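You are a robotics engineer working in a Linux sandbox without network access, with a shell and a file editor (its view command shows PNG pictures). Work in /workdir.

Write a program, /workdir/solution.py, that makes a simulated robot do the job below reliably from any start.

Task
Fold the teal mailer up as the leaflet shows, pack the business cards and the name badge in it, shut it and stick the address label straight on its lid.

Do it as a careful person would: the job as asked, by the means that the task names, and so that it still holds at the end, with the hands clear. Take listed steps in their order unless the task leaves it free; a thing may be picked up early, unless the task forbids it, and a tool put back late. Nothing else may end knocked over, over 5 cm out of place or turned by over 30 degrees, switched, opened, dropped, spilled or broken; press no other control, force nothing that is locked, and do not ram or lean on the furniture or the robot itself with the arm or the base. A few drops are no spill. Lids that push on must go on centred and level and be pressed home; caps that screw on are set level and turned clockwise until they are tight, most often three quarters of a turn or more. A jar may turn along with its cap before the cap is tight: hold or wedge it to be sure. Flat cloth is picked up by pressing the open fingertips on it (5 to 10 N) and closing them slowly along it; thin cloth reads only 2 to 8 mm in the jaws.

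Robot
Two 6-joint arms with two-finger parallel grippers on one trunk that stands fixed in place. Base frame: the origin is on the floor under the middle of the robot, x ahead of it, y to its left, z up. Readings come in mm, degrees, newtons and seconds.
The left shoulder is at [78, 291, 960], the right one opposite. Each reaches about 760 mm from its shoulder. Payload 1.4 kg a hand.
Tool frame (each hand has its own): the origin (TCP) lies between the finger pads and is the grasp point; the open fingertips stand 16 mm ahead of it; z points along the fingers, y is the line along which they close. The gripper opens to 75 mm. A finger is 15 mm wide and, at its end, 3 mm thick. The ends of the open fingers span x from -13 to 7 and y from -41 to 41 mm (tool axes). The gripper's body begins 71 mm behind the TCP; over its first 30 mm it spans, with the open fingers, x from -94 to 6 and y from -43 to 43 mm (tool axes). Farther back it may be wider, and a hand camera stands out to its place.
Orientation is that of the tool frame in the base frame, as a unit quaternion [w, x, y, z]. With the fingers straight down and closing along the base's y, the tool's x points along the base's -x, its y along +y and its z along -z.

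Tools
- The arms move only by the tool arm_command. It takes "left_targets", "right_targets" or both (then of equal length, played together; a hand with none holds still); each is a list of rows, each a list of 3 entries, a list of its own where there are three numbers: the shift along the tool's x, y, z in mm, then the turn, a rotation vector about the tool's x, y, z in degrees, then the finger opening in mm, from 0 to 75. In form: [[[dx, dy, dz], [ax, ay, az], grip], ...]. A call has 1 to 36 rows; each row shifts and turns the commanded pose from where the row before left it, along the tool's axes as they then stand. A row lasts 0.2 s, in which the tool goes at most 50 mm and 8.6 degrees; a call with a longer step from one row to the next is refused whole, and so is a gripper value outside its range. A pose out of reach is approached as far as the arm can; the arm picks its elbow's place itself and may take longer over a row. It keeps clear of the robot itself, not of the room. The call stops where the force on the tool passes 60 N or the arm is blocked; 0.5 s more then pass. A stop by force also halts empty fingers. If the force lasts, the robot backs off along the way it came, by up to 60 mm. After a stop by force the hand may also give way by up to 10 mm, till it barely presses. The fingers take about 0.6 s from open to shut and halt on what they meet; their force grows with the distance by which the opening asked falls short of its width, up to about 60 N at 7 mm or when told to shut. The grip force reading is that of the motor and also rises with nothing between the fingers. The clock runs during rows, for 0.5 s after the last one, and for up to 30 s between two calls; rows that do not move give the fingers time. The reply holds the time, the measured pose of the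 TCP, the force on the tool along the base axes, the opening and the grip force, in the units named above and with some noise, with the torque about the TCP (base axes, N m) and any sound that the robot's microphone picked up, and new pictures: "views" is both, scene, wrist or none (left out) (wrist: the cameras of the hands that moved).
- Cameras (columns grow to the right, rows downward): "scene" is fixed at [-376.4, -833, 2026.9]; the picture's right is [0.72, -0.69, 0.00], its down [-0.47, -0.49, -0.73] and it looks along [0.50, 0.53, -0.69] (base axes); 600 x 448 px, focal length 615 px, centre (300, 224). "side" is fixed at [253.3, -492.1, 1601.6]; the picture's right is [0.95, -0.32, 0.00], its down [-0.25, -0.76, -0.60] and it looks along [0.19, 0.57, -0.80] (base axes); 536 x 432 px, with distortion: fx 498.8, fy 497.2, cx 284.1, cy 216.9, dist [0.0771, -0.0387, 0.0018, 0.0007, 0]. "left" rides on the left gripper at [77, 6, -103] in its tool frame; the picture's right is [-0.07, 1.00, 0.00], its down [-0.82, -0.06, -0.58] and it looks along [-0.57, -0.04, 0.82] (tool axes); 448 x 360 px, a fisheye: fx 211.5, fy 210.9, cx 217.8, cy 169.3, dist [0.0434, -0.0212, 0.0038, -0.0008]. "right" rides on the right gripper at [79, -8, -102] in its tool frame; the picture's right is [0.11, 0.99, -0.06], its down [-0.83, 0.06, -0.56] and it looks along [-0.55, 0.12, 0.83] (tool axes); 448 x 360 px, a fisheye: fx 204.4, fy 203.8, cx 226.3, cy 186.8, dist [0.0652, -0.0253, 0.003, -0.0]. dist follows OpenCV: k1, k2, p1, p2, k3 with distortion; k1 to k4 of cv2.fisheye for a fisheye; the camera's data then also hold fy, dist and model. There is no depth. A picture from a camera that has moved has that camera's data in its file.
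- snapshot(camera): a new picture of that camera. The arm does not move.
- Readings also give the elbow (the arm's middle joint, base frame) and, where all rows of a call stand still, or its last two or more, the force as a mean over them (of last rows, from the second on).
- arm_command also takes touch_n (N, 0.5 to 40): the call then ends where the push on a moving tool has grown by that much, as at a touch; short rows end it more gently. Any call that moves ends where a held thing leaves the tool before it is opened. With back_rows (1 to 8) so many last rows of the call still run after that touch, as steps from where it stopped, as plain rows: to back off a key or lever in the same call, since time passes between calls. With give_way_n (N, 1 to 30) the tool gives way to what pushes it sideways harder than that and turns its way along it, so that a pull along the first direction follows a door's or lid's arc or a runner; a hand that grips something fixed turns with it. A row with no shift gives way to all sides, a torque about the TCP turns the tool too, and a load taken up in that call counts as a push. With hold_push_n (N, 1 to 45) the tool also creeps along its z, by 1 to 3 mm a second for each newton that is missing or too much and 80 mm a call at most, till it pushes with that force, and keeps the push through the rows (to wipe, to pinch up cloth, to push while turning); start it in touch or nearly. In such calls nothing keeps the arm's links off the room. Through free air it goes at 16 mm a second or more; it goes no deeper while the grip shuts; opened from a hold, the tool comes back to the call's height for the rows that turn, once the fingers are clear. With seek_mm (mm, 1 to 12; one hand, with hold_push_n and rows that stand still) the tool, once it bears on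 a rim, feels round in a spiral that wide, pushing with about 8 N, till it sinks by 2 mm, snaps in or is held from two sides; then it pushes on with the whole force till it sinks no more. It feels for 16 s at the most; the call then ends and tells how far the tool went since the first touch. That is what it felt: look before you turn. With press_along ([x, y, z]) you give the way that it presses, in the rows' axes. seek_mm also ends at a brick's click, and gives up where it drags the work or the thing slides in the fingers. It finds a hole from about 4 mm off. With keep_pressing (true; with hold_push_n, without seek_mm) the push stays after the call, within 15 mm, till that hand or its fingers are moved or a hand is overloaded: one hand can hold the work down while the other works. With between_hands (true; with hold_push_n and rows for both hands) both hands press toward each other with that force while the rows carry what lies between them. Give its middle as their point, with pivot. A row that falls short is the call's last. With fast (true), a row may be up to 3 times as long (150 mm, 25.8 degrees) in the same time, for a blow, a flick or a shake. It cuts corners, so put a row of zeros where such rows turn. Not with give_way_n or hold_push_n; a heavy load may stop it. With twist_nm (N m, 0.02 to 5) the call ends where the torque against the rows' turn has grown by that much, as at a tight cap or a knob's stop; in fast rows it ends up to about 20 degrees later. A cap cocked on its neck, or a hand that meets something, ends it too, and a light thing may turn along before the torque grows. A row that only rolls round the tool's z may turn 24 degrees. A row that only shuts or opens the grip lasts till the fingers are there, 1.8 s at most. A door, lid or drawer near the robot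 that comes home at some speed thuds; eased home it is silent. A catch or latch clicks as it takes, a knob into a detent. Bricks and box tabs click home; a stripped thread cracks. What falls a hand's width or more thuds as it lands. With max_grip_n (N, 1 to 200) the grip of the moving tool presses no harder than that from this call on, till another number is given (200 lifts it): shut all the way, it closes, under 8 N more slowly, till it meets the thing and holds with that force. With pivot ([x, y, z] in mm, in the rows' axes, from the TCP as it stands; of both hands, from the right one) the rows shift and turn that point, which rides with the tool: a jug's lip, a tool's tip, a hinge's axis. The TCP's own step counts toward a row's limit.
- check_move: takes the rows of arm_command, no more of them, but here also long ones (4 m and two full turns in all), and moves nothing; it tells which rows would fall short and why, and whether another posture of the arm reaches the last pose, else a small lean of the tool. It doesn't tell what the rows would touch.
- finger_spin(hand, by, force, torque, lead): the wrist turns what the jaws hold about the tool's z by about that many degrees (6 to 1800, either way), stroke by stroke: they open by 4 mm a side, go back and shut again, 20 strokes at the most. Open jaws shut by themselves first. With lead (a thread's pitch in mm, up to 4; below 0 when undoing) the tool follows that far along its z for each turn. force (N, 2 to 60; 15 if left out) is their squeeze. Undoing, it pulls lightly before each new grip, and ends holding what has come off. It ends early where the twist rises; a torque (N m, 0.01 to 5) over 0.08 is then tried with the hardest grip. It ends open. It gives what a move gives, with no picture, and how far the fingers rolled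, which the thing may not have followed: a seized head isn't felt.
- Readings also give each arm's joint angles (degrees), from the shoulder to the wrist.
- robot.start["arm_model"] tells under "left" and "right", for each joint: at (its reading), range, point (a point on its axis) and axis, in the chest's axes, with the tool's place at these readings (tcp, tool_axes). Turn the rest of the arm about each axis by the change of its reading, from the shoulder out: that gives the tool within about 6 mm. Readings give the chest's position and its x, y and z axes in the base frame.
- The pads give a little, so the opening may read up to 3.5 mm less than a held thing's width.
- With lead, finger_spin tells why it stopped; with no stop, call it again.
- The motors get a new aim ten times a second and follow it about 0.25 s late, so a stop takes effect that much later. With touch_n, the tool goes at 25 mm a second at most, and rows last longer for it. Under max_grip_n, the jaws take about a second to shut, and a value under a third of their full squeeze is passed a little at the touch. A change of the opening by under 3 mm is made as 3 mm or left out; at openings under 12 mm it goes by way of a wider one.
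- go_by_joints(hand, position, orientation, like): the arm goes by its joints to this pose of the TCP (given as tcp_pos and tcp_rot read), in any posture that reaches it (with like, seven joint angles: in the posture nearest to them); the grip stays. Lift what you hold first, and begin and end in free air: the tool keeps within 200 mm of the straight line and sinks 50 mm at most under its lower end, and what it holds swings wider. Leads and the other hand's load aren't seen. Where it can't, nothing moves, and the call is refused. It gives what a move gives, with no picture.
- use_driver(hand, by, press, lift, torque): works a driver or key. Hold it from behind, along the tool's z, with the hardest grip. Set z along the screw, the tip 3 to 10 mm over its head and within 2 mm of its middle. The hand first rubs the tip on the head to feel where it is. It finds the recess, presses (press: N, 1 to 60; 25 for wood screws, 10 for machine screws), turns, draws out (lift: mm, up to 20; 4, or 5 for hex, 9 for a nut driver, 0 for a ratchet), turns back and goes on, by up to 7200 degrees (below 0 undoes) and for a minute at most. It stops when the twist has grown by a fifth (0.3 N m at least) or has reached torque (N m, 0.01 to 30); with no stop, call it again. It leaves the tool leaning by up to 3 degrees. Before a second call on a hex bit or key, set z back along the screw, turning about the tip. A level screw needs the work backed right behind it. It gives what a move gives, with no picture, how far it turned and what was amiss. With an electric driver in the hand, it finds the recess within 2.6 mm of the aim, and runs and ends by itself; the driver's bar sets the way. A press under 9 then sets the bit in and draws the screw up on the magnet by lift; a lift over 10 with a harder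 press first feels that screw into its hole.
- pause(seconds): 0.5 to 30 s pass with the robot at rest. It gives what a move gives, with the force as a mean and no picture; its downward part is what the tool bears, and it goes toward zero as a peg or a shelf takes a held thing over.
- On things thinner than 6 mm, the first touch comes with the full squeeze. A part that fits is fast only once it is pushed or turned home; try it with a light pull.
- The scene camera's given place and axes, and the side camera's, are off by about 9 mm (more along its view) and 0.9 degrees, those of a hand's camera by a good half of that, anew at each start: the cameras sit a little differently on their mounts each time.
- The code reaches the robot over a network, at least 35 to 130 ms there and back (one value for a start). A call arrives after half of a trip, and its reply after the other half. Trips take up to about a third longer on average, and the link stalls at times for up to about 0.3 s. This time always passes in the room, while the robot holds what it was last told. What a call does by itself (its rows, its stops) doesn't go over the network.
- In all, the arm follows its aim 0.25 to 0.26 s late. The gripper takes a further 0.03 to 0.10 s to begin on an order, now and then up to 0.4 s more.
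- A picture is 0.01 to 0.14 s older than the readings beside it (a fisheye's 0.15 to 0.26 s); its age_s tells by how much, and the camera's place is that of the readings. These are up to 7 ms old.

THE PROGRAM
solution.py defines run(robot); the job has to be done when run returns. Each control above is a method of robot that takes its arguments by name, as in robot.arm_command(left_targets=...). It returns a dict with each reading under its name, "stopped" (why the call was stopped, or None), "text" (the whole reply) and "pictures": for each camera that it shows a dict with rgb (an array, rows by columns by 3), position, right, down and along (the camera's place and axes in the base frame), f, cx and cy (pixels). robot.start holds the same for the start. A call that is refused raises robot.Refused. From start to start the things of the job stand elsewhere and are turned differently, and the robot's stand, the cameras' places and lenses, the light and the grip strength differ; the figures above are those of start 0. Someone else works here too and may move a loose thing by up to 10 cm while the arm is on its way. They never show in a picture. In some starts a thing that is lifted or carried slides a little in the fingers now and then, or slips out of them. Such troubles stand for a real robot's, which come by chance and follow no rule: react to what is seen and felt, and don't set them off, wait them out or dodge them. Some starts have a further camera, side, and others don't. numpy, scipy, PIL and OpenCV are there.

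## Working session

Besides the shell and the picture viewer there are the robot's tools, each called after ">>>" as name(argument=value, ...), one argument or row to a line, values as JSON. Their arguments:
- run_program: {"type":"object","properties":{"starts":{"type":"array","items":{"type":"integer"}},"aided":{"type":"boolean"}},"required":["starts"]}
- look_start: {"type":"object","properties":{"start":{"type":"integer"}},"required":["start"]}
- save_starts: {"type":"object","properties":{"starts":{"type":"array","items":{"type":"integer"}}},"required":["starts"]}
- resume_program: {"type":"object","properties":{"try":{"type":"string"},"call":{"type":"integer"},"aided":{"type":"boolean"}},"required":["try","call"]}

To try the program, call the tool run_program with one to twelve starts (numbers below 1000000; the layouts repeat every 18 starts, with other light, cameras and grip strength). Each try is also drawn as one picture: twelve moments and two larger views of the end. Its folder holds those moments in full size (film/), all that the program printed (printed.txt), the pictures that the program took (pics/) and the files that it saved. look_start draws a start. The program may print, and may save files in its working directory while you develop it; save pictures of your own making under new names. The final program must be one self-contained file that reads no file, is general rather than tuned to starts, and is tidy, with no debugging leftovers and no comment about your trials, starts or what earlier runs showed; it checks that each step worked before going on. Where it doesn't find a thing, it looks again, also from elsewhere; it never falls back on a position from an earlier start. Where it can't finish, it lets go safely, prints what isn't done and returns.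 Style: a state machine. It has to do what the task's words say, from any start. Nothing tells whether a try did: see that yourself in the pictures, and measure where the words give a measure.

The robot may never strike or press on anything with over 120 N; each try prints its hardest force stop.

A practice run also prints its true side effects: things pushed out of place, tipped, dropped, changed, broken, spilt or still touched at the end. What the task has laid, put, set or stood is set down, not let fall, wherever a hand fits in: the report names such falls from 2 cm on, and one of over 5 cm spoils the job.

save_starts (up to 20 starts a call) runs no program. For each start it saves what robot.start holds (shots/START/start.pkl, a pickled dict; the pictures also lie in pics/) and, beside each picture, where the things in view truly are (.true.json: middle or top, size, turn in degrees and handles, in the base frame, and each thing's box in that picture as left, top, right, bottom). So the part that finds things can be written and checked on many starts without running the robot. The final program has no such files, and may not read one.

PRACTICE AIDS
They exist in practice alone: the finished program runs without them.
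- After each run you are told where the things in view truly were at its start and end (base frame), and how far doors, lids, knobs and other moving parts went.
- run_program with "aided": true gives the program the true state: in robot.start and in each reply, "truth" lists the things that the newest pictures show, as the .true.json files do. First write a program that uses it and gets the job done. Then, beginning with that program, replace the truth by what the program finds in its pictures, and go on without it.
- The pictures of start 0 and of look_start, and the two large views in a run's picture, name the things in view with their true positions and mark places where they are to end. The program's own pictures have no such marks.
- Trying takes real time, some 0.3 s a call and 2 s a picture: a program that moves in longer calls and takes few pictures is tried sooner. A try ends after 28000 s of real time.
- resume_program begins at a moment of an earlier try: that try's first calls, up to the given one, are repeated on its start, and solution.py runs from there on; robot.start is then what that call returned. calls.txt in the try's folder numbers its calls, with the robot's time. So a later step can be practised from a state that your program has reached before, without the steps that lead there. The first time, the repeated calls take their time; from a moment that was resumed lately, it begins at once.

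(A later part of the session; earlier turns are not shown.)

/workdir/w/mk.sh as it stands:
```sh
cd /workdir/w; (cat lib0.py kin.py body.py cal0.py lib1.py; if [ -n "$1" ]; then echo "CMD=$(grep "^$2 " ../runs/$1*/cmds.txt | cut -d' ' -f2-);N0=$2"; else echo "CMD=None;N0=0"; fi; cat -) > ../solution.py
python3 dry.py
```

```bash
cd /workdir/s && cat 65_eyes.py 72_handling.py 74_worker.py dev.py mk.sh o.sh
```

```text
# ------------------------------------------------------------------------------------- looking

CAMERA_PLACE = np.array([78.0, 0, -118])        # in the fingertips' frame
SIGHT_LINE = 10                                 # the middle of the unhidden field, off the tool's z
SURE = 0.28                                     # least score of a thing that is really seen


class Eyes:
    """Keeps the bench model true, with the cameras on the hands."""
    LOOKOUTS = ((330, 480), (430, 300), (400, 100), (300, 30), (300, 200))

    def __init__(self, hands):
        self.hands, self.bench, self.random = hands, hands.bench, hands.random

    def look_round(self, hand):
        views = []
        for x, y in self.LOOKOUTS:
            self.hands.go(hand, lookout(hand, x, -y * SIDE[hand], 1000), WIDE_OPEN)
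            views.append(self.hands.look(hand))
        return views

    def calibration_poses(self, view, blank, count):
        """Varied poses over the blank from which a hand's camera sees most of it."""
        hand, random, tries = view.hand, self.random, 5000
        tips = random.uniform([300, -170, 70], [560, 170, 230], (tries, 3))
        tips += [0, place(blank)[Y] / 2 - 60 * SIDE[hand], place(blank)[Z]]
        poses = (shift(*tips.T) @ turn(X, SIDE[hand] * random.uniform(-15, 65, tries))
                 @ turn(Y, 180 - random.uniform(-15, 55, tries)) @ turn(Z, random.uniform(-180, 180, tries)))
        joints, margin = joints_for(hand, poses)
        cameras = poses @ inv(view.reading) @ view.told_pose
        pixels = view.project(carry(inv(cameras), carry(blank, EDGE_POINTS[::12])), np.eye(4))
        offsets = pixels - [view.lens['cx'], view.lens['cy']]
        seen = ((norm(offsets, axis=-1) < 0.95 * view.lens['f']) & (pixels[..., 1] > 5) & (offsets[..., 1] < 25)).mean(1)
        good = np.flatnonzero((margin > 8) & (seen > 0.5))
        good = good[self.hands.clearance(hand, joints[good], WIDE_OPEN) > 25]
        if len(good) < count:
            raise Setback('the blank lies out of sight')
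        scaled, chosen = joints[good] / [15, 15, 25, 35, 25, 50], [0]
        while len(chosen) < count:
            chosen.append(norm(scaled[:, None] - scaled[chosen], axis=-1).min(1).argmax())
        left, tour, at = list(good[chosen]), [], self.hands[hand].joints
        while left:
            tour.append(left.pop(np.abs(joints[left] - at).max(1).argmin()))
            at = joints[tour[-1]]
        return poses[tour]

    def circle_blank(self, hand):
        """One hand's pictures of the bench and the flat blank, and the blank's rough pose."""
        views = self.look_round(hand)
        (share, blank), view = max(((find_blank(view, self.bench.height), view) for view in views), key=lambda f: f[0][0])
        if share < 0.4:
            raise Setback('no flat mailer is to be seen')
        blank = view.pose @ inv(sight_blank(view, blank).camera)
        self.bench.corner[Z, 3] = place(blank)[Z]
        over_blank = norm(GRID[..., :2] - place(blank)[:2], axis=-1) < 120
        self.bench.set_clutter(np.where(over_blank, 20, self.bench.clutter))
        for pose in self.calibration_poses(view, blank, 30):
            self.hands.go(hand, pose)
            views.append(self.hands.look(hand))
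        self.hands.park(hand)
        return views, blank

    def survey(self):
        """Calibrates both arms on the flat blank, finds the things and maps the bench."""
        hands, bench = self.hands, self.bench
        for hand in sorted(HANDS, key=lambda hand: SIDE[hand] * place(hands[hand].pose)[Y]):
            hands.park(hand)
        (left, blank), (right, _) = (self.circle_blank(hand) for hand in HANDS)
        guesses = {view: find_blank(view, bench.height)[1] for view in left + right}
        for _ in range(2):
            surveys = [ArmSurvey(views, [sight_blank(view, guesses[view]) for view in views]) for views in (left, right)]
            (hands[LEFT].errors, hands[RIGHT].errors), blank = calibrate(surveys, blank)
            for view in guesses:
                hands[view.hand].correct(view)
                guesses[view] = blank
        for survey in surveys:
            arm = hands[survey.hand]
            arm.aim = Way(arm.pose, WIDE_OPEN)
            if ((survey.misses(arm.errors, blank) ** 2).sum(1) > 40).mean() > 0.25:
                raise Setback('the pictures of the blank do not agree')
        bench.mailer = Mailer(blank)
        bench.corner[Z, 3] = place(blank)[Z] - CARD / 2
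        wide = len(self.LOOKOUTS)
        for name in (CARDS, BADGE, LABEL):
            if not (self.spot(name, left[:wide] + right[:wide]) or self.spot(name, left[wide:] + right[wide:])):
                raise Setback(f'no {name} to be seen')
        bench.corner, heights = map_bench(left + right, bench.mailer, bench.things.values())
        bench.set_clutter(heights)

    def look_at(self, hand, target, direction, distance):
        """Takes a picture of a point from about this direction and distance."""
        count, random = 900, self.random
        toward = unit(unit(direction) + random.normal(0, 0.3, (count, 3)) * random.uniform(0, 1.6, (count, 1)))
        ranges = distance * random.uniform(0.92, 1.35, count)
        poses = (shift(*(target + toward * ranges[:, None]).T) @ turn(Z, atan(toward[:, Y], toward[:, X]))
                 @ turn(Y, 180 + np.degrees(np.arccos(toward[:, Z]))) @ turn(Z, random.uniform(0, 360, count))
                 @ turn(Y, SIGHT_LINE) @ shift(*-CAMERA_PLACE))
        joints, margin = joints_for(hand, poses)
        costs = (60 * norm(toward - unit(direction), axis=1) + 40 * np.abs(ranges / distance - 1)
                 + 0.12 * np.abs(joints[:, 5]) + 0.05 * np.abs(joints - self.hands[hand].joints).max(1))
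        costs[(margin < 8) | (self.hands.clearance(hand, joints, WIDE_OPEN) < 32)] = np.inf
        if np.isinf(costs.min()):
            raise Setback('there is no place to look from')
        self.hands.go(hand, poses[costs.argmin()], WIDE_OPEN)
        return self.hands.look(hand)

    def note(self, thing):
        if thing.name == LABEL:
            if thing.pose[:3, 0] @ self.bench.corner[:3, 0] < 0:
                thing = thing._replace(pose=thing.pose @ turn(Z, 180))
            self.bench.things[FEEDER] = Thing(FEEDER, thing.pose @ shift(FEEDER_BEHIND_LABEL, 0, 0), 1.0)
        self.bench.things[thing.name] = thing
        return thing

    def spot(self, name, views):
        """Searches pictures for a thing that lies in its usual way, and notes it."""
        top = self.bench.height + LOOKS[FEEDER if name == LABEL else name].size[Z]
        score, thing = max((spot_thing(name, view, top) for view in views), key=lambda find: find[0])
        return self.note(thing) if score > SURE else None

    def find(self, name, hand):
        """A close look at a thing; where it is not, wider looks from other sides."""
        for distance, stray in ((210, 0), (320, 0), (320, 0.5), (360, 0.5), (360, 0.8)):
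            for _ in range(2):
                last = place(self.bench.things[name].pose)
                direction = UP + 0.3 * unit(SHOULDER[hand] - last) + self.random.normal(0, stray, 3) * [1, 1, 0]
                thing = self.spot(name, [self.look_at(hand, last, direction, distance)])
                if thing is None:
                    break
                if distance == 210 and norm(place(thing.pose) - last) < 40:
                    return thing
                distance, stray = 210, 0
        raise Setback(f'no {name} to be seen')

    def confirm(self, name, hand):
        """From where the hand is, makes sure that a thing still lies where it was seen."""
        before = self.bench.things[name]
        share, thing = fit_thing(before, [self.hands.look(hand)])
        if share < 0.45 or norm(place(thing.pose) - place(before.pose)) > 7:
            raise Setback(f'the {name} moved')

    def watch(self, unsure=(), hands=HANDS):
        """Looks at the mailer with these hands and brings its model up to date."""
        points = self.bench.mailer.edges()[0]
        middle, reach = (points.min(0) + points.max(0)) / 2, norm(np.ptp(points, axis=0)) / 2
        views = [self.look_at(hand, middle, (-0.25, -0.7 * SIDE[hand], 1), 150 + 0.55 * reach) for hand in hands]
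        self.track(views, unsure)
        return self.bench.mailer

    def track(self, views, unsure):
        pass


# ----------------------------------------------------------------------- moves in a thing's frame

def on_item(item, half_turn, tilt):
    """A grip across an item's width, with the hand leaning back along its length."""
    return turn(Z, half_turn) @ shift(2, 0, 3 + 7 * abs(sin(tilt)) - item.size[Z]) @ turn(Y, 180 - tilt)


def pick_script(hand, item, hold):
    width = item.size[Y]
    wide, near = min(width + 22, WIDE_OPEN), width + 5
    return [Step(hand, [Way(shift(0, 0, 45) @ hold, wide)], True),
            Step(hand, [Way(hold, wide, speed=10)] * 2 + [Way(hold, near)] * 2),
            Step(hand, [Way(hold)] * 6 + [Way(shift(0, 0, 45) @ hold)], width=(width - 6, width + 5))]


def put_script(hand, item, hold, depth, seat=np.eye(4)):
    """Brings an item in along its length, so much above its seat, and sets it down."""
    def at(x, z, back=0.0):
        return seat @ shift(x, 0, z) @ hold @ shift(0, 0, -back)

    width = item.size[Y]
    loose = min(width + 14, WIDE_OPEN)
    return [Step(hand, [Way(at(-24, depth + 8))], True, (width - 6, width + 5)),
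            Step(hand, [Way(at(-3, depth), speed=8), Way(at(-3, depth / 2), speed=8), Way(at(0, 2.5), speed=8), Way(at(0, 2.5))]),
            Step(hand, [Way(at(0, 2.5), loose)] * 4 + [Way(at(0, depth - 15, 25), loose)])]


def seat_in_mailer(item):
    """Where an item's top belongs: against the back wall, clear of where the wings and the flap come down."""
    return shift({CARDS: 34, BADGE: -38}[item.name], HALF_DEPTH - item.size[X] / 2, item.size[Z] + CARD / 2) @ turn(Z, 90)


def rake_script(hand, item, heading, tilt, roll):
    """The shut fingers bear on an item's far edge and draw it nearer."""
    far = min(item.size[X] / max(abs(cos(heading)), 0.01), item.size[Y] / max(abs(sin(heading)), 0.01)) / 2 + 8

    def at(x, z, tilt):
        return turn(Z, heading) @ shift(far + x, 0, z) @ turn(Y, 180 - tilt) @ turn(Z, roll)

    after = max(tilt - 15, 15)
    return [Step(hand, [Way(at(-10, 35, tilt))], True),
            Step(hand, [Way(at(0, 5, tilt)), Way(at(0, -7, tilt), force=down(1.5)), Way(at(-105, -8, after), force=down(1.5), speed=9),
                        Way(at(-100, -6, after)), Way(at(-100, 40, after))])]


def on_label(x, z, swing, pitch, side, back=0.0):
    """Jaws round the label's free end; with a swing they come from aside and take a corner."""
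    corner = -16 * np.clip(swing / 30, -1, 1)
    return shift(x, corner, z) @ turn(Z, swing) @ tip(-back, 0, 0, (cos(pitch), 0, -sin(pitch)), (0, side, 0))


def peel_script(hand, swing, pitch, side):
    def at(x, z, back=0.0, pitch=pitch):
        return on_label(x, z, swing, pitch, side, back)

    return [Step(hand, [Way(at(-27, 14, 38), 26)], True),
            Step(hand, [Way(at(-27, 2, 24), 24), Way(at(-27, 0), 24, speed=8), Way(at(-27, 0), 24)]),
            Step(hand, [Way(at(-27, 0), 12)] + [Way(at(-27, 0))] * 4
                 + [Way(at(-25, 10), speed=5), Way(at(-21, 25), speed=5), Way(at(-17, 45), speed=5), Way(at(-20, 85), speed=8)])]


def lay_script(hand, swing, side):
    """Rolls the label down from its far end; the other hand pins it while the jaws draw off."""
    def at(x, z, pitch, back=0.0):
        return on_label(x, z, swing, pitch, side, back)

    return ([Step(hand, [Way(at(-19, 75, 30))], True)],
            [Step(hand, [Way(at(-19, 50, 30), speed=8)] + [Way(at(*stage), speed=5) for stage in ((-19, 36, 30), (-24, 20, 25), (-28, 6, 22))])],
            [Step(hand, [Way(at(-28, 9, 22), 12)] * 4 + [Way(at(-28, 9, 22, 30), 12, speed=5), Way(at(-28, 35, 22, 70), 12)])])


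# ------------------------------------------------------------------------------ playing scripts

LEANS = np.array([0, -6, 6, -12, 12, -18, 18, -24, 24.0])      # about the line on which the jaws close
NO_LEAN = LEANS[:1]
TIP_SPHERES = np.r_[0:4, 10:14]


def key_ways(script, hand):
    """Poses and openings that stand for all of a hand's waypoints."""
    ways = [way for step in script if step.hand == hand for way in step.ways]
    marks = np.array([(way.pose[:3] * [70, 70, 70, 1]).ravel() for way in ways])
    chosen = [0]
    while (gaps := norm(marks[:, None] - marks[chosen], axis=-1).min(1)).max() > 22:
        chosen.append(gaps.argmax())
    return np.array([ways[k].pose for k in chosen]), np.array([ways[k].grip for k in chosen])


class Worker:
    """Judges where a script can be played, and plays it."""

    def __init__(self, hands):
        self.hands, self.bench = hands, hands.bench

    def strains(self, hand, poses, grips, ignoring, frames=None, blocks=()):
        """For each pose: 0 if it is well in reach and clear of everything, else the more the worse."""
        joints, margin = joints_for(hand, poses)
        centres, radii = body_spheres(hand, joints, grips)
        gaps = (self.bench.distance(centres, ignoring) - radii).min(-1)
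        above = np.delete(self.bench.above_top(centres) - radii, TIP_SPHERES, -1).min(-1)
        for block in blocks:
            hand_gaps = distance_to_block(carry(inv(frames), centres), *block) - radii
            gaps = np.minimum(gaps, 10 + hand_gaps[..., 2 * len(FINGER_SPHERES):].min(-1) / 3)
        return 4 * np.maximum(6 - margin, 0) + 3 * np.maximum(12 - gaps, 0) + 3 * np.maximum(2 - above, 0)

    def judge(self, script, frames, ignoring, leans=NO_LEAN, blocks=()):
        """For each frame, the strain of a script played there, and each hand's best lean."""
        total, best, frames = 0, {}, frames[..., None, :, :]
        for hand in {step.hand for step in script}:
            poses, grips = key_ways(script, hand)
            strains = np.array([self.strains(hand, frames @ poses @ turn(Y, lean), grips, ignoring, frames, blocks).max(-1)
                                + 0.3 * abs(lean) for lean in leans])
            total, best[hand] = total + strains.min(0), leans[strains.argmin(0)]
        return total, best

    def judge_at_mailer(self, script, sites, leans=LEANS):
        """Judges a script in the mailer's frame; a lid that it leaves standing is in the wrists' way."""
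        bent = [PANEL[name] for step in script for name in step.folds]
        standing = MOVED_BY[:, PANEL['lid']] & ~MOVED_BY[:, bent].any(1)
        blocks = list(itertools.compress(self.bench.mailer.moved(np.eye(4)).blocks(), standing))
        return self.judge(script, sites, (MAILER,) + ITEMS, leans, blocks)

    def sweeps(self, script, frame, leans):
        """For each hand, the spheres (x, y, z, radius) that cover its arm's way through a script."""
        spheres = {}
        for hand, lean in leans.items():
            poses, grips = key_ways(script, hand)
            centres, radii = body_spheres(hand, joints_for(hand, frame @ poses @ turn(Y, lean))[0], grips)
            spheres[hand] = np.c_[centres.reshape(-1, 3), np.tile(radii, len(poses))]
        return spheres

    def withdraw(self, hand):
        """Lets go of the mailer, if the hand is at it, and draws the fingers out the way they point."""
        arm = self.hands[hand]
        arm.squeeze = FULL_SQUEEZE
        if self.bench.clearance(*arm.spheres(arm.joints, arm.width)) > 20:
            return
        here, opening = arm.pose, min(arm.width + 22, WIDE_OPEN) if arm.width > arm.aim.grip + 0.3 else arm.width
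        poses = shift(*(60 * unit(UP * np.c_[[0.3, 0.8, 2, 6]] - here[:3, 2])).T) @ here
        strains = self.strains(hand, poses, opening, (MAILER,) + ITEMS)
        self.hands.follow(hand, [Way(here, arm.aim.grip)] + [Way(here, opening)] * 3 + [Way(poses[strains.argmin()], opening)])

    def play(self, script, frame, leans=None):
        for step in script:
            lean = turn(Y, leans[step.hand] if leans else 0)
            ways = [way._replace(pose=frame @ way.pose @ lean, force=frame[:3, :3] @ way.force) for way in step.ways]
            if step.routed:
                self.hands.go(step.hand, ways[0].pose, ways[0].grip)
                self.hands.settle(step.hand)
                ways = ways[1:]
            self.hands.follow(step.hand, ways)
            if step.width and not step.width[0] < self.hands[step.hand].width < step.width[1]:
                raise Setback(f'the {step.hand} hand does not hold what it should')
            if step.rest:
                self.hands.wait(step.rest)
            self.bench.mailer = self.bench.mailer.folded(step.folds)




# ---- DEV
import pickle, time, traceback, zlib, base64, io, builtins
np.set_printoptions(precision=1, suppress=True, linewidth=200)
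def print(*a, end='\n'): open('out.txt', 'a').write(' '.join(('%.1f' % x if isinstance(x, (float, np.floating)) else str(x)) for x in a) + end)
def LOG(*a): print('   ', *[{k[0]: int(v) for k, v in x.items()} if isinstance(x, dict) else x for x in a])
SHORT = lambda n: ''.join(w[0] for w in n.split()) if ' ' in n else n[:2].replace('li', 'LID')
TN = {'front': 'front wall', 'back': 'back wall', 'lid': 'lid', 'flap': 'tuck flap'}
for _s in HANDS: TN.update({f'{_s} {a}': f'{_s} {b}' for a, b in (('front ear',) * 2, ('back ear',) * 2, ('wing', 'lid wing'), ('outer', 'outer wall'), ('top', 'wall top'), ('inner', 'inner wall'))})
TN = {k: 'teal mailer ' + v for k, v in TN.items()}; TN['floor'] = 'teal mailer'
TC = {'floor': (0, 0), 'lid': (0, 166.7), 'flap': (0, 246.5), 'back': (0, 83.9), 'front': (0, -83.9)}
for _s in HANDS: TC.update({f'{_s} {n}': (SIDE[_s] * x, y) for n, (x, y) in {'wing': (114.2, 168.2), 'back ear': (122.6, 82.4), 'front ear': (122.6, -82.4), 'outer': (129.8, 0), 'top': (161.2, 0), 'inner': (192, 0)}.items()})
def true_mailer(T, fresh, old=None):
    ang = np.array([T[TN[n]].get('now', 0) if TN[n] in fresh or (old is None and TN[n] in T) else (0 if old is None else old[n]) for n in PANEL], float)
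    m = Mailer(np.eye(4), ang); N = [n for n in PANEL if TN[n] in fresh and all(TN[PANELS[k].name] in fresh for k in hangs_on(PANEL[n]))]
    f = T['teal mailer']
    for n in PANEL:
        kids = [k for k in PANEL if k != n and MOVED_BY[PANEL[k], PANEL[n]] and TN[k] in fresh]
        if kids and TN[n] not in fresh and 'teal mailer' in fresh:
            p = m.moved(shift(*f['centre']) @ turn(Z, f['yaw']))
            ang[PANEL[n]] = min(range(0, 120, 2), key=lambda a: sum(norm(place(p.folded({n: a}).frames[PANEL[k]] @ shift(*TC[k], 0)) - T[TN[k]]['centre']) for k in kids))
    if len(N) < 4: return Mailer(shift(*f['centre']) @ turn(Z, f['yaw']), ang)
    A = np.array([place(m.frames[PANEL[n]] @ shift(*TC[n], 0)) for n in N]); B = np.array([T[TN[n]]['centre'] for n in N])
    R = turn(Z, np.degrees(np.angle((((B - B.mean(0))[:, :2] @ [1, 1j]) * ((A - A.mean(0))[:, :2] @ [1, 1j]).conj()).sum())))
    return Mailer(shift(*B.mean(0)) @ R @ shift(*-A.mean(0)), ang)
def brief(m, g=None): return '%d,%d,%d/%.0f ' % (*place(m.pose).round(), yaw_of(m.pose)) + ' '.join('%s=%.0f' % (SHORT(n), m[n]) for n in PANEL if (abs(m[n]) > 2.5 if g is None else abs(m[n] - g.get(n, 0)) > 3.5 and not g.update({n: m[n]})))
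class Tap:
    def __init__(s, r): s.r = r; s.start = r.start; s.Refused = r.Refused; s.n = 0; s.t = 0; s.log = []; s.T = {}; s.age = {}; s.states = []; s.tracks = []; s.note('start', {}, r.start)
    def note(s, name, k, r):
        for t in r.get('truth', []):
            o = s.T.get(t['name'])
            if o and 'mailer' not in t['name'] and 'slat' not in t['name'] and t['name'] not in JOB.packed and JOB.hands[RIGHT].load is None and norm(np.subtract(o['centre'], t['centre'])[:2]) > 8: print('   ~#%d' % s.n, t['name'], np.int32(t['centre']), int(t.get('yaw', 0)), t.get('tilt'))
            s.T[t['name']] = t; s.age[t['name']] = s.n
        s.t = r['time_s'] if 'time_s' in r else s.t
        j = globals().get('JOB')
        s.log.append((s.n, name, k, {a: ({c: {u: v for u, v in p.items() if u != 'rgb'} for c, p in b.items()} if a == 'pictures' else b) for a, b in r.items() if a != 'text'},
                      j and {h: (j.hands[h].command, j.hands[h].wanted, j.hands[h].aim.pose, j.hands[h].aim.force, j.hands[h].errors) for h in HANDS}))
        ex = [f'{a}: {r[a]}'.split('; the comm')[0].replace('stopped: stopped in', 'stop')[:110] for a in r if (a not in s.start or a == 'stopped') and not a.startswith(('stopped ', 'stops ')) and r[a] is not None and not any(w in a for w in ('allow', 'mean', 'truth', 'taken'))]
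        if ex: print('   !#%d' % s.n, *ex)
    def fresh(s, n): return {k for k, a in s.age.items() if a >= n}
    def __getattr__(s, name):
        def call(**k):
            if name == 'arm_command' and globals().get('FILM'): k['views'] = 'scene'
            r = getattr(s.r, name)(**k); s.n += 1; s.note(name, k, r); return r
        return call
class _P(pickle.Pickler):
    def persistent_id(s, o):
        if isinstance(o, Tap): return 'TAP'
        if isinstance(o, type) and globals().get(o.__name__) is o and o.__name__ != 'Counter': return o.__name__
class _U(pickle.Unpickler):
    def persistent_load(s, n): return globals()[n]
def dump_job(j):
    d = j.bench.distances; j.bench.distances = None; f = io.BytesIO(); _P(f).dump(j); j.bench.distances = d; return zlib.compress(f.getvalue())
def load_job(b):
    j = _U(io.BytesIO(zlib.decompress(b))).load(); j.bench.set_clutter(j.bench.clutter)
    f = Job(type('R', (), {'start': dict(TAP.start, pictures={h: {'rgb': np.random.rand(30, 30, 3)} for h in HANDS})}))
    for get in (lambda j: j, lambda j: j.bench, lambda j: j.hands, lambda j: j.eyes, lambda j: j.worker, lambda j: j.hands[LEFT], lambda j: j.hands[RIGHT]):
        for k, v in vars(get(f)).items(): vars(get(j)).setdefault(k, v)
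    return j
def save(): pickle.dump(TAP.log, open('log.pkl', 'wb')); pickle.dump((TAP.states, TAP.tracks), open('states.pkl', 'wb'))
def hook(cls, name):
    def deco(f): old = getattr(cls, name); setattr(cls, name, lambda s, *a, **k: f(old, s, *a, **k))
    return deco
@hook(Job, 'advance')
def _(old, s):
    TAP.states.append((TAP.t, TAP.n, s.state, dump_job(s))); print('#%d t%.0f' % (TAP.n, TAP.t), s.state)
    if s.state == STOP or len(TAP.states) > LIMIT: raise SystemExit
    old(s)
@hook(Hands, 'look')
def _(old, s, hand): v = old(s, hand); v.n = TAP.n; return v
@hook(Eyes, 'survey')
def _(old, s):
    old(s); s.G = s.bench.mailer.pose @ inv(true_mailer(TAP.T, TAP.fresh(0)).pose) if TAP.T else None
    LOG('M', brief(s.bench.mailer), 'edge', place(s.bench.corner), yaw_of(s.bench.corner))
@hook(Eyes, 'track')
def _(old, s, views, unsure):
    g = s.bench.mailer; t = None
    if TAP.T and s.G is not None: t = true_mailer(TAP.T, TAP.fresh(min(v.n for v in views)), g); t = t.moved(s.G @ t.pose); LOG('T', brief(t, SHOWN))
    TAP.tracks.append(([v.n for v in views], list(unsure), (g.pose, g.angles), t and (t.pose, t.angles), JOB.state))
    if USE_TRUTH: s.bench.mailer = t.moved(shift(0, 0, s.bench.height + 1.1 - t.pose[2, 3]) @ t.pose); return
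    r = old(s, views, unsure); LOG('M', brief(s.bench.mailer)); return r
@hook(Worker, 'play')
def _(old, s, script, frame, leans=None):
    on = VERBOSE and (VERBOSE == 1 or JOB.state in VERBOSE)
    if on and CHUNK and (not CHUNK_IF or eval(CHUNK_IF)): script = [st._replace(ways=st.ways[k:k + CHUNK], routed=st.routed and k == 0, **({} if k + CHUNK >= len(st.ways) else dict(width=None, rest=0, folds={}))) for st in script for k in range(0, len(st.ways), CHUNK)]
    for st in script:
        try: old(s, [st._replace(rest=0)], frame, leans)
        finally:
            a = s.hands[st.hand]; o = ''
            if on:
                n = TAP.n + 1
                for c in CAMS: TAP.snapshot(camera={'own': st.hand, 'other': OTHER[st.hand]}.get(c, c))
                if TAP.T:
                    f = TAP.T['teal mailer']
                    o = 'M%d,%d/%d/%d ' % (*carry(inv(s.bench.mailer.pose) @ JOB.eyes.G, [f['centre']])[0, :2].round(), round(wrap(f['yaw'] + yaw_of(JOB.eyes.G) - yaw_of(s.bench.mailer.pose))), f['tilt']) + ' '.join('%s=%.0f' % (SHORT(k), TAP.T[TN[k]]['now']) for k in PANEL if k != 'floor' and TN[k] in TAP.fresh(n) and abs(TAP.T[TN[k]]['now'] - s.bench.mailer[k]) > 3)
                print('     .%d' % TAP.n, st.hand[0], 'e%d,%d,%d' % tuple((place(a.pose - a.aim.pose) @ frame[:3, :3]).round()), 'w%.1f' % a.width, o)
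        if st.rest: s.hands.wait(st.rest)
SHOWN = {}; CHUNK = 0; CHUNK_IF = ''; CAMS = ('scene',)
RESUME = []; PATCH = ''; STOP = None; LIMIT = 999; USE_TRUTH = False; VERBOSE = 0
def run(robot):
    global TAP, JOB
    TAP = Tap(robot); t0 = time.time()
    try:
        if RESUME:
            TAP.t, TAP.n, _, b = RESUME[0]; JOB = load_job(b); exec(PATCH, globals())
        else: JOB = Job(TAP)
        JOB.run()
    except SystemExit: pass
    except Exception: print('\n'.join(l for l in traceback.format_exc(-3).split('\n') if '^^' not in l and '~~' not in l))
    print('#%d t%.0f real %.0f cpu %.0f' % (TAP.n, TAP.t, time.time() - t0, time.process_time()))
    save()
# mk.sh "python settings" [rundir call]
cd /workdir/s; cat [0-9]*.py dev.py > ../solution.py; echo "$1" >> ../solution.py
[ -n "$2" ] && python3 -c "
import pickle,glob
S=pickle.load(open(glob.glob('/workdir/runs/$2')[0]+'/states.pkl','rb'))[0];print('RESUME =',[s for s in S if s[1]==$3][-1:])" >> ../solution.py
python3 -m pyflakes ../solution.py 2>/dev/null | grep -v "redefinition\|imported but" | head; python3 -c "import ast;ast.parse(open('/workdir/solution.py').read())"
# o.sh run [lines] : compact logs
for d in /workdir/runs/$(printf %03d ${1%%_*})_start$(echo $1 | grep _ | cut -d_ -f2 | grep . || echo '*'); do echo "== ${d##*/}"; grep -v "leans {'.': 0\(, '.': 0\)*}" $d/out.txt | grep -v "${3:-zzzz}" | sed -n "${2:-p}" | cut -c1-170 | sed 's/  */ /g;s/\. / /g;s/\.\]/]/g' ; done
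```

```bash
cd /workdir/s && sh o.sh 74_16 | grep -v "^ *site" | sed -n '1,200p' | tr '\n' '|' | cut -c1-9000
```

```text
== 074_start16|#0 t0 survey| M 387,-96,748/-94 edge [292.3 387.3 747 ] -4.5|#144 t222 lay_out_blank| easiest 1 0.0 0| aside business cards [ 545 -425 765] -1.4 53.7| easiest 0 0.0 0| aside name badge [ 590 -335 763] 3.2 45.9| T 358,26,748/-96 |#183 t310 lay_out_blank| T 359,28,748/-95 fr=68|#200 t364 lay_out_blank|#200 t364 lift_lid| T 347,44,748/-96 ba=33 rw=-8|#221 t416 lift_lid|#221 t416 fold_back| .225 l e0,1,1 w1.5 M0,0/0/0 | .227 l e-2,0,0 w1.5 M61,41/15/2 | .229 l e0,0,1 w26.5 M61,41/15/0 | T 380,-22,748/-82 | .236 l e-2,-1,3 w59.8 M0,0/0/0 | .242 r e-7,3,13 w0.0 M1,0/0/0 fr=51 LID=30 lbe=-5| .245 r e-1,0,1 w0.0 M1,0/0/0 LID=15| .247 l e0,0,2 w60.0 M1,0/0/0 LID=15| T 380,-22,748/-82 fr=54 ba=87 LID=15|#251 t491 fold_back|#251 t491 fold_front| T 380,-22,748/-81 fr=72|#266 t537 fold_front| T 380,-22,748/-82 fr=85|#279 t581 fold_front|#279 t581 fold_ears| T 395,-143,748/-106 | leans {'l': -6, 'r': 0}| T 394,-144,748/-106 ba=79 lfe=86 lbe=90|#306 t677 fold_ears| T 396,-2,748/-82 | T 398,0,748/-81 rfe=91 rbe=88|#335 t762 fold_ears|#335 t762 fold_sides| .338 r e1,1,3 w60.4 M-1,0/0/0 | .342 l e0,5,2 w0.0 M-1,0/0/0 LID=27| .345 l e-1,0,0 w0.0 M-1,0/0/0 | .347 r e-1,2,4 w60.4 M-1,0/0/0 | T 398,0,748/-81 ba=88|#351 t810 fold_sides| leans {'l': 0, 'r': -18}| .354 l e0,1,0 w1.5 M0,2/0/0 | .357 r e0,0,0 w0.0 M0,2/1/0 | .359 l e-1,0,-1 w1.5 M-5,-2/0/15 fr=80 ba=84 lo=6| .361 r e0,0,0 w0.0 M-5,-2/1/15 fr=80 ba=84 lo=6| .363 l e-1,1,-1 w1.5 M-1,3/1/0 fr=89 ro=36 rt=7 ri=6| .366 r e-1,8,6 w25.3 M-1,3/1/0 fr=89 ba=84 ri=58| .368 l e0,0,0 w26.5 M-1,4/0/0 ba=84 ri=58| .370 l e-1,-1,0 w26.5 M-1,4/0/0 ba=84 ri=58| .372 r e-2,5,4 w5.8 M-4,0/1/2 ba=85 rt=74 ri=107|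 .374 r e-17,6,3 w7.5 M-1,3/1/0 ba=85 rt=81 ri=99| !#375 heard: click, click| .376 r e-25,6,2 w9.4 M-1,3/1/0 ba=85| .378 r e-32,6,1 w11.1 M-1,3/1/0 rt=96 ri=84| .382 r e1,-1,1 w28.6 M-1,-4/1/0 rt=95 ri=84| T 400,-1,748/-81 ro=90 rt=95 ri=84|#386 t867 fold_sides| .390 l e1,1,0 w1.5 M0,2/0/0 | .392 l e-1,-2,-2 w1.5 M-3,-7/-1/1 | .394 l e0,0,0 w26.5 M-2,-7/-2/0 | T 393,1,748/-82 | leans {'l': -12, 'r': -6}| .403 r e1,1,1 w1.5 M0,0/0/0 | .405 l e0,0,-1 w0.0 M0,0/0/0 | .407 r e1,0,1 w1.5 M5,0/1/19 | .409 l e0,0,0 w0.0 M5,-1/0/19 | .411 r e3,0,1 w1.5 M1,0/0/0 lo=35 lt=7 li=6| .414 l e7,28,32 w25.2 M23,9/-5/0 lfe=93 lw=-11 lt=104 li=4| .416 r e0,2,3 w25.7 M23,9/-5/0 lfe=93 lw=-11 lt=104 li=4| .418 r e0,0,4 w25.7 M23,9/-5/0 lfe=92 lw=-11 lt=104 li=4| .420 l e24,28,31 w0.0 M28,13/-2/1 lfe=89 lbe=88 lw=-11 lo=77 lt=98 li=3|fold_sides: the left hand does not hold what it should|#420 t928 fold_sides| T 410,-34,748/-85 fr=89 lw=-11 lo=52 lt=60| .429 l e1,1,0 w1.4 M0,2/0/0 lbe=88 lo=48| .431 l e-1,-2,-2 w1.4 M-38,-29/4/1 lbe=88 lo=48| .433 l e-1,-1,0 w26.4 M-38,-29/4/0 lbe=88 lo=48| T 378,2,748/-82 lo=48| leans {'l': -6, 'r': -6}| .441 r e1,1,2 w1.5 M0,1/0/0 | .445 l e0,1,0 w0.0 M0,1/0/0 | .447 r e1,1,1 w1.5 M0,2/-1/0 | .450 l e-42,4,4 w25.3 M12,6/-3/0 lfe=90 lbe=94 lt=14 li=-9| .452 r e0,1,3 w25.7 M68,8/3/0 lbe=93 lo=58 lt=36 li=-0| .454 r e0,0,4 w25.7 M68,8/3/0 lbe=93 lo=58 lt=36 li=-0| .456 l e-1,-1,-1 w0.0 M68,8/3/0 lbe=93 lo=53 lt=39 li=-0|fold_sides: the left hand does not hold what it should|#456 t987 fold_sides| T 395,-65,748/-78 LID=11 lt=39| .466 l e0,2,1 w1.5 M0,2/0/0 | .468 l e-2,-1,-1 w1.5 M-68,-4/-3/1 | .470 l e-1,0,1 w26.5 M-68,-3/-3/0 | T 378,1,748/-82 | leans {'l': -6, 'r': -6}| .478 r e1,2,3 w1.5 M0,2/0/0 | .481 l e-1,1,0 w0.0 M0,3/0/0 | .483 r e2,2,2 w1.5 M0,2/0/1 |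 .486 l e-25,4,4 w24.7 M12,6/-3/0 lfe=96 lt=42 li=0| .488 r e0,2,3 w25.7 M29,8/-1/0 lo=86 lt=45 li=1| .490 r e1,0,3 w25.7 M29,8/-1/0 lo=86 lt=45 li=1| .492 l e0,0,1 w0.0 M29,8/-1/0 lo=83 lt=47 li=1|fold_sides: the left hand does not hold what it should|#492 t1051 fold_sides| T 390,-27,748/-82 lo=83 lt=47| .501 l e7,6,7 w1.5 M-10,7/0/0 lt=88 li=21| .503 l e5,4,4 w1.5 M-43,-16/-7/1 lt=88 li=21| .505 l e-1,1,1 w25.7 M-78,-9/-11/0 fr=87 lo=62 lt=57 li=12| T 371,49,748/-94 lo=52 li=11| leans {'l': -24, 'r': 0}| .513 r e0,3,3 w1.5 M0,3/-1/0 | .516 l e-1,0,1 w0.0 M0,3/-1/0 | .518 r e2,3,2 w1.5 M0,3/-1/0 | .520 l e-17,8,10 w24.3 M23,16/-6/0 lfe=94 lt=42 li=2| .522 r e1,2,3 w25.7 M47,13/-5/0 lo=77 lt=40 li=2| .524 r e2,0,3 w25.7 M48,13/-5/0 lo=77 lt=40 li=2| .526 l e-1,0,0 w0.0 M48,13/-5/0 lo=77 lt=40 li=2|fold_sides: the left hand does not hold what it should|#526 t1110 fold_sides| T 380,0,748/-99 lo=77 lt=40 li=2| leans {'l': -6}| .536 l e8,8,10 w1.5 M-5,8/-1/1 lt=67 li=43| .538 l e7,4,7 w1.5 M-54,6/15/0 lt=67 li=43| .540 l e0,0,2 w26.5 M-91,-5/7/0 lo=70 lt=56 li=30| T 389,91,748/-92 lo=69 lt=55 li=30| leans {'l': -24, 'r': 0}| .549 r e1,3,4 w1.5 M-1,3/0/0 | .553 l e-1,-1,1 w0.0 M-1,3/0/0 | .555 r e2,3,3 w1.5 M-1,2/-1/0 | .557 l e-17,21,25 w24.0 M11,12/-4/0 lfe=96 lbe=97 lw=10 lt=40 li=25| .559 r e1,2,3 w25.7 M36,11/-1/0 lw=1 lt=43 li=26| .561 r e0,1,4 w25.7 M36,11/-1/0 lw=1 lt=43 li=26| .563 l e0,0,2 w0.0 M36,11/-1/0 lw=1 lo=85 lt=44 li=26|fold_sides: the left hand does not hold what it should|#563 t1168 fold_sides| T 398,54,748/-92 lw=1 lo=85 lt=44 li=26| .572 r e2,2,3 w1.5 M0,2/0/0 | .574 r e3,-1,2 w1.5 M150,-1/3/0 | .576 r e1,2,5 w25.7 M150,0/3/0 | T 393,-96,748/-90 | leans {'l': -18, 'r': -6}| .584 r e2,0,1 w1.5 M0,-1/-1/0 | .589 l e-2,0,-1 w0.0 M0,-1/-1/0 | .591 r e2,-1,0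 w1.5 M0,-1/-1/0 | .593 l e-22,8,21 w24.5 M7,3/-3/0 lfe=96 lt=38 li=25| .595 r e1,1,4 w26.5 M29,4/-1/0 lt=40 li=26| .597 r e1,0,2 w26.5 M29,4/-1/0 lt=40 li=26| .599 l e-2,0,1 w0.0 M29,4/-1/0 lo=84 lt=43 li=26|fold_sides: the left hand does not hold what it should|#599 t1227 fold_sides| T 398,-125,748/-91 | leans {'l': -12, 'r': -6}| .609 r e2,-2,1 w1.5 M0,-2/0/0 | .614 l e-1,1,3 w0.0 M0,-2/0/0 | .616 r e3,-1,1 w1.5 M0,-1/0/0 | .618 l e-17,12,21 w24.1 M11,5/-4/0 lt=38 li=25| .620 r e2,1,4 w25.7 M33,5/-2/0 lo=85 lt=41 li=26| .622 r e2,-1,2 w25.7 M33,5/-2/0 lo=85 lt=41 li=26| .624 l e-2,-2,-1 w0.0 M33,5/-2/0 lo=82 lt=42 li=26|fold_sides: the left hand does not hold what it should|Not finished: stopped at the step "fold_sides".|#624 t1274 real 1403 cpu 48|
```

```bash
cd /workdir/s && cat sh.py offd.py off.py; sh o.sh 74_13 | grep -v "^ *site" | sed -n '1,95p' | tr '\n' '|' | cut -c1-4500
```

```text
# sh.py run start cam scale cols crop calls...
from off import *
run,s,cam,sc,cols,crop=sys.argv[1:7];L=getlog(int(run),int(s));C=[]
for a in sys.argv[7:]: C+=list(range(*map(int,a.split(':')))) if ':' in a else [int(a)]
ims=[]
for e in L:
    for c,p in e[3].get('pictures',{}).items():
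        if e[0] in C and (c==cam or cam=='hand' and c in HANDS):
            im=p['rgb']
            if crop[0]=='@':
                *xyz,r=map(float,crop[1:].split(','));v=View(p,1);u=v.project(np.array(xyz));r*=p['f']/norm(place(v.pose)-xyz);im=cv2.resize(cv2.getRectSubPix(np.ascontiguousarray(im),(int(2*r),int(1.6*r)),tuple(u)),(200,160),interpolation=cv2.INTER_CUBIC)
            elif crop!='-': x0,y0,x1,y1=map(int,crop.split(','));im=im[y0:y1,x0:x1]
            im=np.uint8(255*(im/max(np.percentile(im,99.5),1)).clip(0,1)**.7)
            im=cv2.resize(im,None,fx=float(sc),fy=float(sc),interpolation=cv2.INTER_CUBIC);cv2.putText(im,str(e[0]),(2,12),0,.45,(255,255,0));ims.append(im)
tile(ims,int(cols))
# exec(open('offd.py').read()): modules + dev helpers in one namespace
exec(open('/workdir/s/off.py').read())
_src=open('/workdir/s/dev.py').read();exec(_src[:_src.index("@hook(Job, 'advance')")].replace("def print(","def print_("))
TAP=None
def job_at(run,s,call=None,k=None):
    S=pickle.load(open(rdir(run,s)+'/states.pkl','rb'))[0];e=S[k] if k is not None else [e for e in S if e[1]==call][-1]
    j=_U(io.BytesIO(zlib.decompress(e[3]))).load();j.bench.set_clutter(j.bench.clutter);return j
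def why(j,sc,F):
    t,le=j.worker.judge_at_mailer(sc,F);o=[round(float(t)),'site',int(j.site_costs(F[None])[0])]
    for h,l in le.items():
        P,g=key_ways(sc,h);q,m=joints_for(h,F@P@turn(Y,l));c,r=body_spheres(h,q,g);D=j.bench.distance(c,(MAILER,)+ITEMS)-r;a,b=np.unravel_index(D.argmin(),D.shape);k=m.argmin()
        o+=['|',h[0],'lean',int(l),'margin',int(m.min()),np.int32(q[k]),'gap',int(D.min()),'s%d'%b,np.int32(c[a,b])]
    print(*o)
# offline helpers: exec the modules, load a run's log as views
import glob,pickle,sys,os,time
exec(''.join(open(f).read() for f in sorted(glob.glob('/workdir/s/[0-9]*.py'))))
np.set_printoptions(precision=2,suppress=True,linewidth=200)
def rdir(run,s): return glob.glob(f'/workdir/runs/{run:03d}_start{s}')[0]
def starts(run): return sorted(int(d.split('start')[1]) for d in glob.glob(f'/workdir/runs/{run:03d}_start*'))
def getlog(run,s,pics=True):
    d=rdir(run,s);L=pickle.load(open(d+'/log.pkl','rb'))
    if pics:
        for c in('left','right','scene','side'):
            P=[e[3]['pictures'][c] for e in L if c in e[3].get('pictures',{})];F=sorted(glob.glob(f'{d}/pics/*_{c}.png'))
            for p,f in zip(P[::-1],F[::-1]): p['rgb']=cv2.imread(f)[...,::-1];p['file']=f
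    return L
def getviews(L,arms=None):
    arms=arms or {h:Arm(h,L[0][3]) for h in HANDS};V=[];T={}
    for n,name,k,r,_ in L:
        for t in r.get('truth',[]): T[t['name']]=t
        for h in HANDS:
            if h+'_tcp_pos' in r: arms[h].read(r)
            if name!='start' and h in r.get('pictures',{}): v=arms[h].view(r['pictures'][h]);v.n=n;v.T=dict(T);v.file=r['pictures'][h]['file'];V.append(v)
    return arms,V,T
CEN={'teal mailer':(0,0),'lid':(0,166.7),'tuck flap':(0,246.5),'back wall':(0,83.9),'front wall':(0,-83.9)}
for sd,sg in SIDE.items():
    for n,(x,y) in {'lid wing':(114.2,168.2),'back ear':(122.6,82.4),'front ear':(122.6,-82.4),'outer wall':(129.8,0),'wall top':(161.2,0),'inner wall':(192,0)}.items(): CEN[sd+' '+n]=(sg*x,y)
def flatpose(T):
    A,B=map(np.array,zip(*[(CEN[n],t['centre']) for t in T.values() for n in [t['name'].replace('teal mailer ','')] if n in CEN]))
    R=turn(Z,np.degrees(np.angle((((B-B.mean(0))[:,:2]@[1,1j])*((A-A.mean(0))@[1,1j]).conj()).sum())))
    return shift(*B.mean(0))@R@shift(*-A.mean(0),0)
def tile(ims,cols,name='/workdir/w/a.png'):
    ims=[(np.clip(i,0,1)*255).astype(np.uint8) if i.dtype!=np.uint8 else i for i in ims];ims=[np.dstack([i]*3) if i.ndim==2 else i for i in ims]
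    h=max(i.shape[0] for i in ims)+2;w=max(i.shape[1] for i in ims)+2;W=np.zeros((h*-(-len(ims)//cols),w*cols,3),np.uint8)
    for k,i in enumerate(ims): W[k//cols*h:k//cols*h+i.shape[0],k%cols*w:k%cols*w+i.shape[1]]=i
    cv2.imwrite(name,W[...,::-1])

def calviews(run,s):
    L=getlog(run,s);arms,V,T=getviews(L);er,blank=pickle.load(open(f'/tmp/cal{s}.pkl','rb'))
    for h,e in zip(HANDS,er): arms[h].errors=e
    for v in V: arms[v.hand].correct(v)
    return arms,V,T,blank,blank@inv(flatpose(T))
def runviews(run,s):
    L=getlog(run,s)
    F=sorted(glob.glob(f'/workdir/runs/*_start{s}/pics/000_left.png'));F=[f for f in F if os.path.exists(f.replace('left','right'))][0]
    arms={h:Arm(h,dict(L[0][3],pictures={h:{'rgb':cv2.imread(F.replace('left',h))[...,::-1]}})) for h in HANDS}
    arms,V,T=getviews(L,arms)
    for h in HANDS: arms[h].errors=L[-1][4][h][4]
    for v in V: arms[v.hand].correct(v)
    return L,arms,V
== 074_start13|#0 t0 survey| M 425,40,753/134 edge [235.9 414.6 751.9] 2.3|#144 t226 lay_out_blank| T 452,18,753/143 |#157 t264 lay_out_blank| ~#165 name badge [ 428 -349 758] -60 0| ~#166 name badge [ 433 -360 758] -69 0| T 431,-41,753/170 |#173 t290 lay_out_blank| easiest 0 0.0 0| aside name badge [ 620 -305 767.9] 5.3 44.8| T 487,29,753/-149 |#206 t355 lay_out_blank| easiest 1 0.0 0| aside name badge [ 485 -380 767.9] -3.1 50.6| T 457,14,753/-138 |#239 t415 lay_out_blank| T 346,-91,753/-88 |#257 t442 lay_out_blank| T 347,-92,753/-88 fr=69|#276 t504 lay_out_blank|#276 t504 lift_lid| T 395,-48,753/-90 | T 388,-38,753/-91 ba=36 rw=-4|#308 t577 lift_lid|#308 t577 fold_back| leans {'l': 6, 'r': 0}| .312 r e1,-1,3 w59.8 M0,0/0/0 | .318 l e5,1,15 w0.0 M0,0/0/0 fr=57 LID=21 rbe=-14| .321 l e-1,-2,1 w0.0 M0,0/0/0 LID=10| .323 r e0,1,-1 w60.0 M0,0/0/0 LID=10| T 388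,-38,753/-91 fr=57 ba=90 LID=10|#327 t635 fold_back|#327 t635 fold_front| T 388,-38,753/-91 fr=71|#343 t682 fold_front| T 388,-38,753/-91 fr=86|#356 t725 fold_front|#356 t725 fold_ears| T 381,-93,753/-105 | leans {'l': -6, 'r': 0}| T 380,-93,753/-106 ba=81 lfe=92 lbe=90|#384 t813 fold_ears| T 393,-26,753/-82 | T 394,-25,753/-82 rfe=91 rbe=88|#415 t903 fold_ears|#415 t903 fold_sides| .420 r e1,-2,3 w59.9 M-1,0/0/0 | .425 l e0,6,4 w0.0 M-1,0/0/0 LID=26| .428 l e0,-2,2 w0.0 M-1,0/0/0 LID=12| .430 r e0,0,-1 w60.0 M-1,0/0/0 LID=12| T 394,-25,753/-82 ba=91|#434 t953 fold_sides| leans {'l': 0, 'r': -18}| .439 l e-1,-1,2 w1.4 M0,0/0/0 | .443 r e0,-1,-1 w0.0 M0,0/0/0 | .445 l e-2,-2,1 w1.4 M-4,-4/0/16 fr=79 ba=86 lo=6| .447 r e-1,-1,-2 w0.0 M-4,-4/0/16 fr=79 ba=86 lo=6| .449 l e-1,-1,1 w1.4 M1,0/1/0 ro=36 rt=6 ri=6| .452 r e-1,6,4 w24.6 M1,0/1/0 ba=86 rt=102 ri=47| .454 l e0,-1,2 w25.4 M1,0/1/0 ba=86 rt=102 ri=47| .456 l e0,-2,1 w25.4 M1,0/1/0 ba=86 rt=102 ri=47| .458 r e-5,5,5 w8.6 M-5,1/0/1 ba=86 rt=78| .460 r e-24,5,2 w9.7 M-4,2/1/0 ba=86 rbe=93 rt=75 ri=99| .462 r e-31,4,1 w11.4 M-4,2/1/0 ba=86 rbe=93 rt=75 ri=99| .464 r e-38,4,-1 w13.3 M-4,2/1/0 ba=86 rbe=93 rt=75 ri=99| .466 r e-43,4,-4 w15.1 M-4,2/1/0 ba=86 rbe=93 rt=75 ri=99| .468 r e-47,4,-4 w16.7 M-4,2/1/0 ba=86 rbe=93 rt=75 ri=99| .470 r e-51,5,-4 w18.2 M-4,2/1/0 ba=86 rbe=93 rt=75 ri=99| .472 r e-53,6,-4 w17.5 M-4,2/1/0 ba=86 rt=72 ri=108| .474 r e-58,7,-4 w19.2 M-4,2/1/0 ba=86 rt=77 ri=104| .478 r e0,-2,-2 w37.4 M-4,-8/0/0 fr=83 rt=81 ri=98| T 393,-24,753/-82 ba=86 ro=90 rt=81 ri=98|#482 t1018 fold_sides| leans {'l': 0, 'r': -12}| .487 l e0,-1,1 w1.4 M0,0/0/1 | .492 r e-1,-1,-1 w0.0 M0,0/1/1 | .494 l e-2,0,1 w1.4 M0,0/0/0 fr=88| .496 r e22,14,19 w24.6 M-7,7/4/0 fr=88 rt=83 ri=96| .498 l e-2,-2,2 w25.6 M-7,7/4/0 fr=88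 rt=83 ri=96| .500 l e-1,-3,2 w25.6 M-7,7/4/0 fr=88 rt=83 ri=96| .502 r e3,7,9 w0.0 M-7,7/4/0 fr=88 rt=83|fold_sides: the right hand does not hold what it should|#502 t1049 fold_sides| T 399,-16,753/-78 | leans {'l': 0, 'r': -12}| .512 l e-1,-1,3 w1.4 M0,0/0/0 | .517 r e-1,-1,-3 w0.0 M-1,0/0/0 | .519 l e-3,0,2 w1.4 M0,0/0/0 | .521 r e23,14,18 w24.4 M-6,6/3/0 | .523 l e-2,0,2 w25.6 M-6,6/3/0 | .525 l e-3,-1,2 w25.6 M-6,6/3/0 | .527 r e3,10,10 w0.0 M-6,6/3/0 |fold_sides: the right hand does not hold what it should|
```

```bash
cd /workdir/s && python3 sh.py 74 16 scene 3 3 @393,1,830,90 366 372 411 414 420 450
```

```text
(no output)
```

View /workdir/w/a.png

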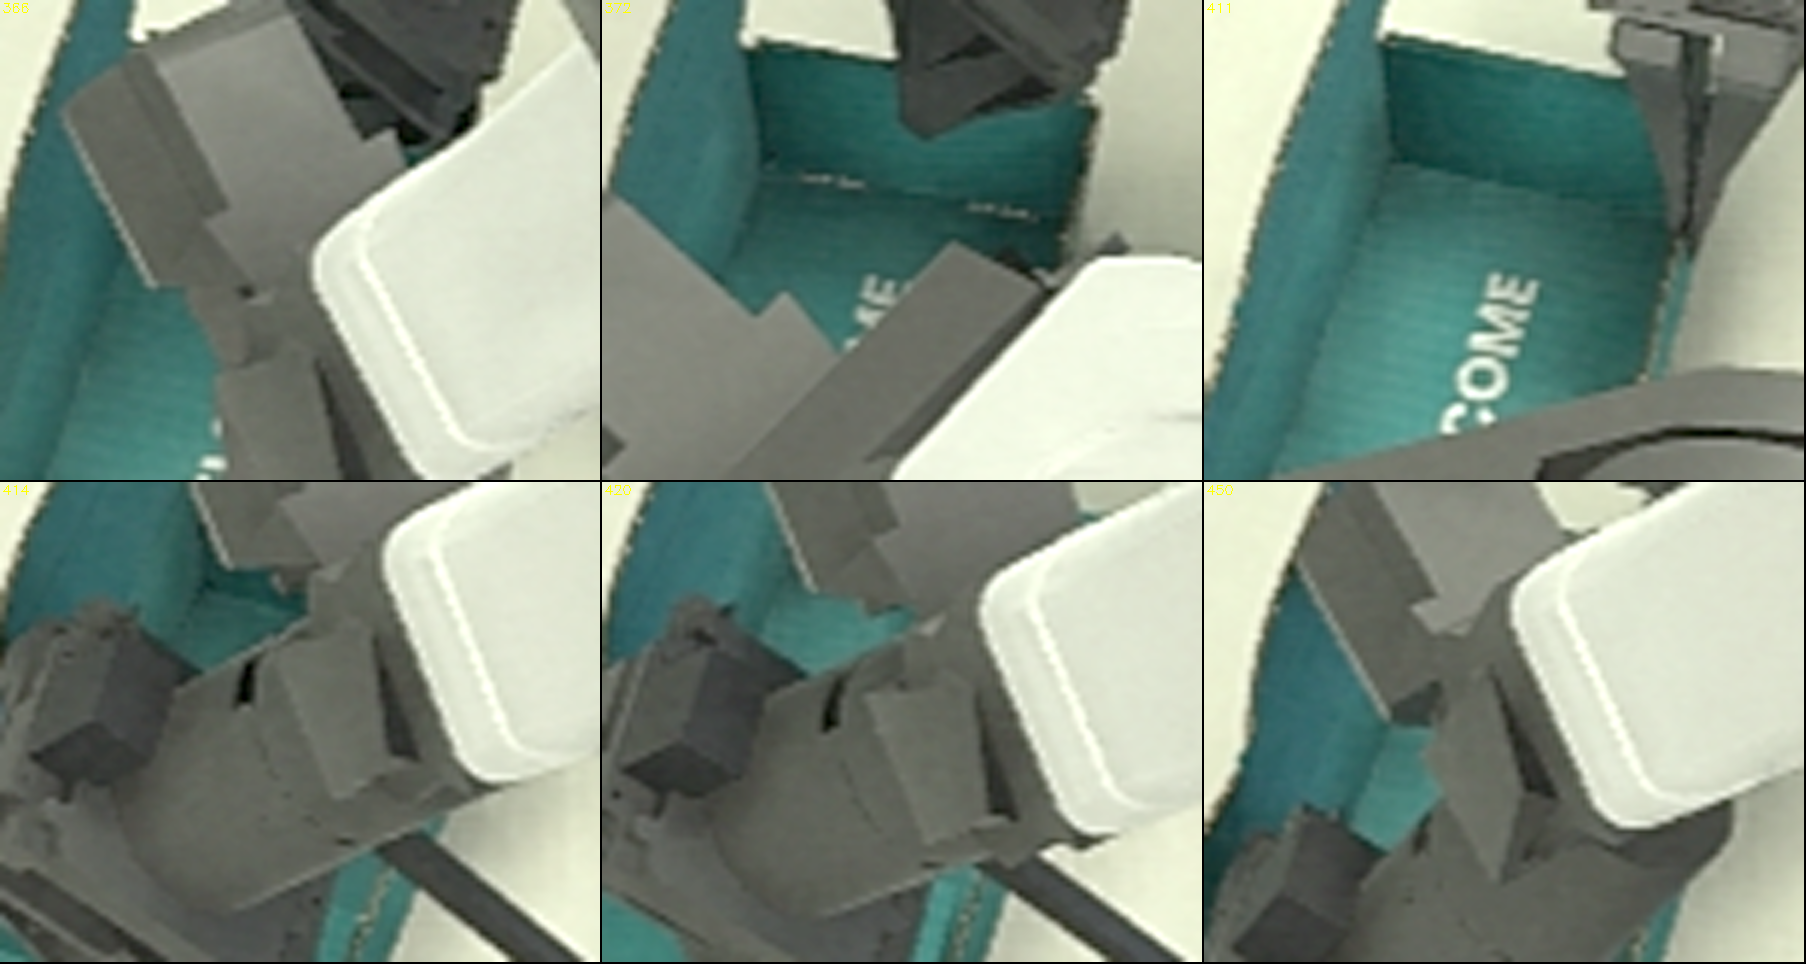

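```bash
cd /workdir/s && sh mk.sh "USE_TRUTH=True;VERBOSE=1;LIMIT=1;CHUNK=3;CHUNK_IF='len(script)>5';CAMS=('scene','own')" 074_start16 386
```

```text
(no output)
```

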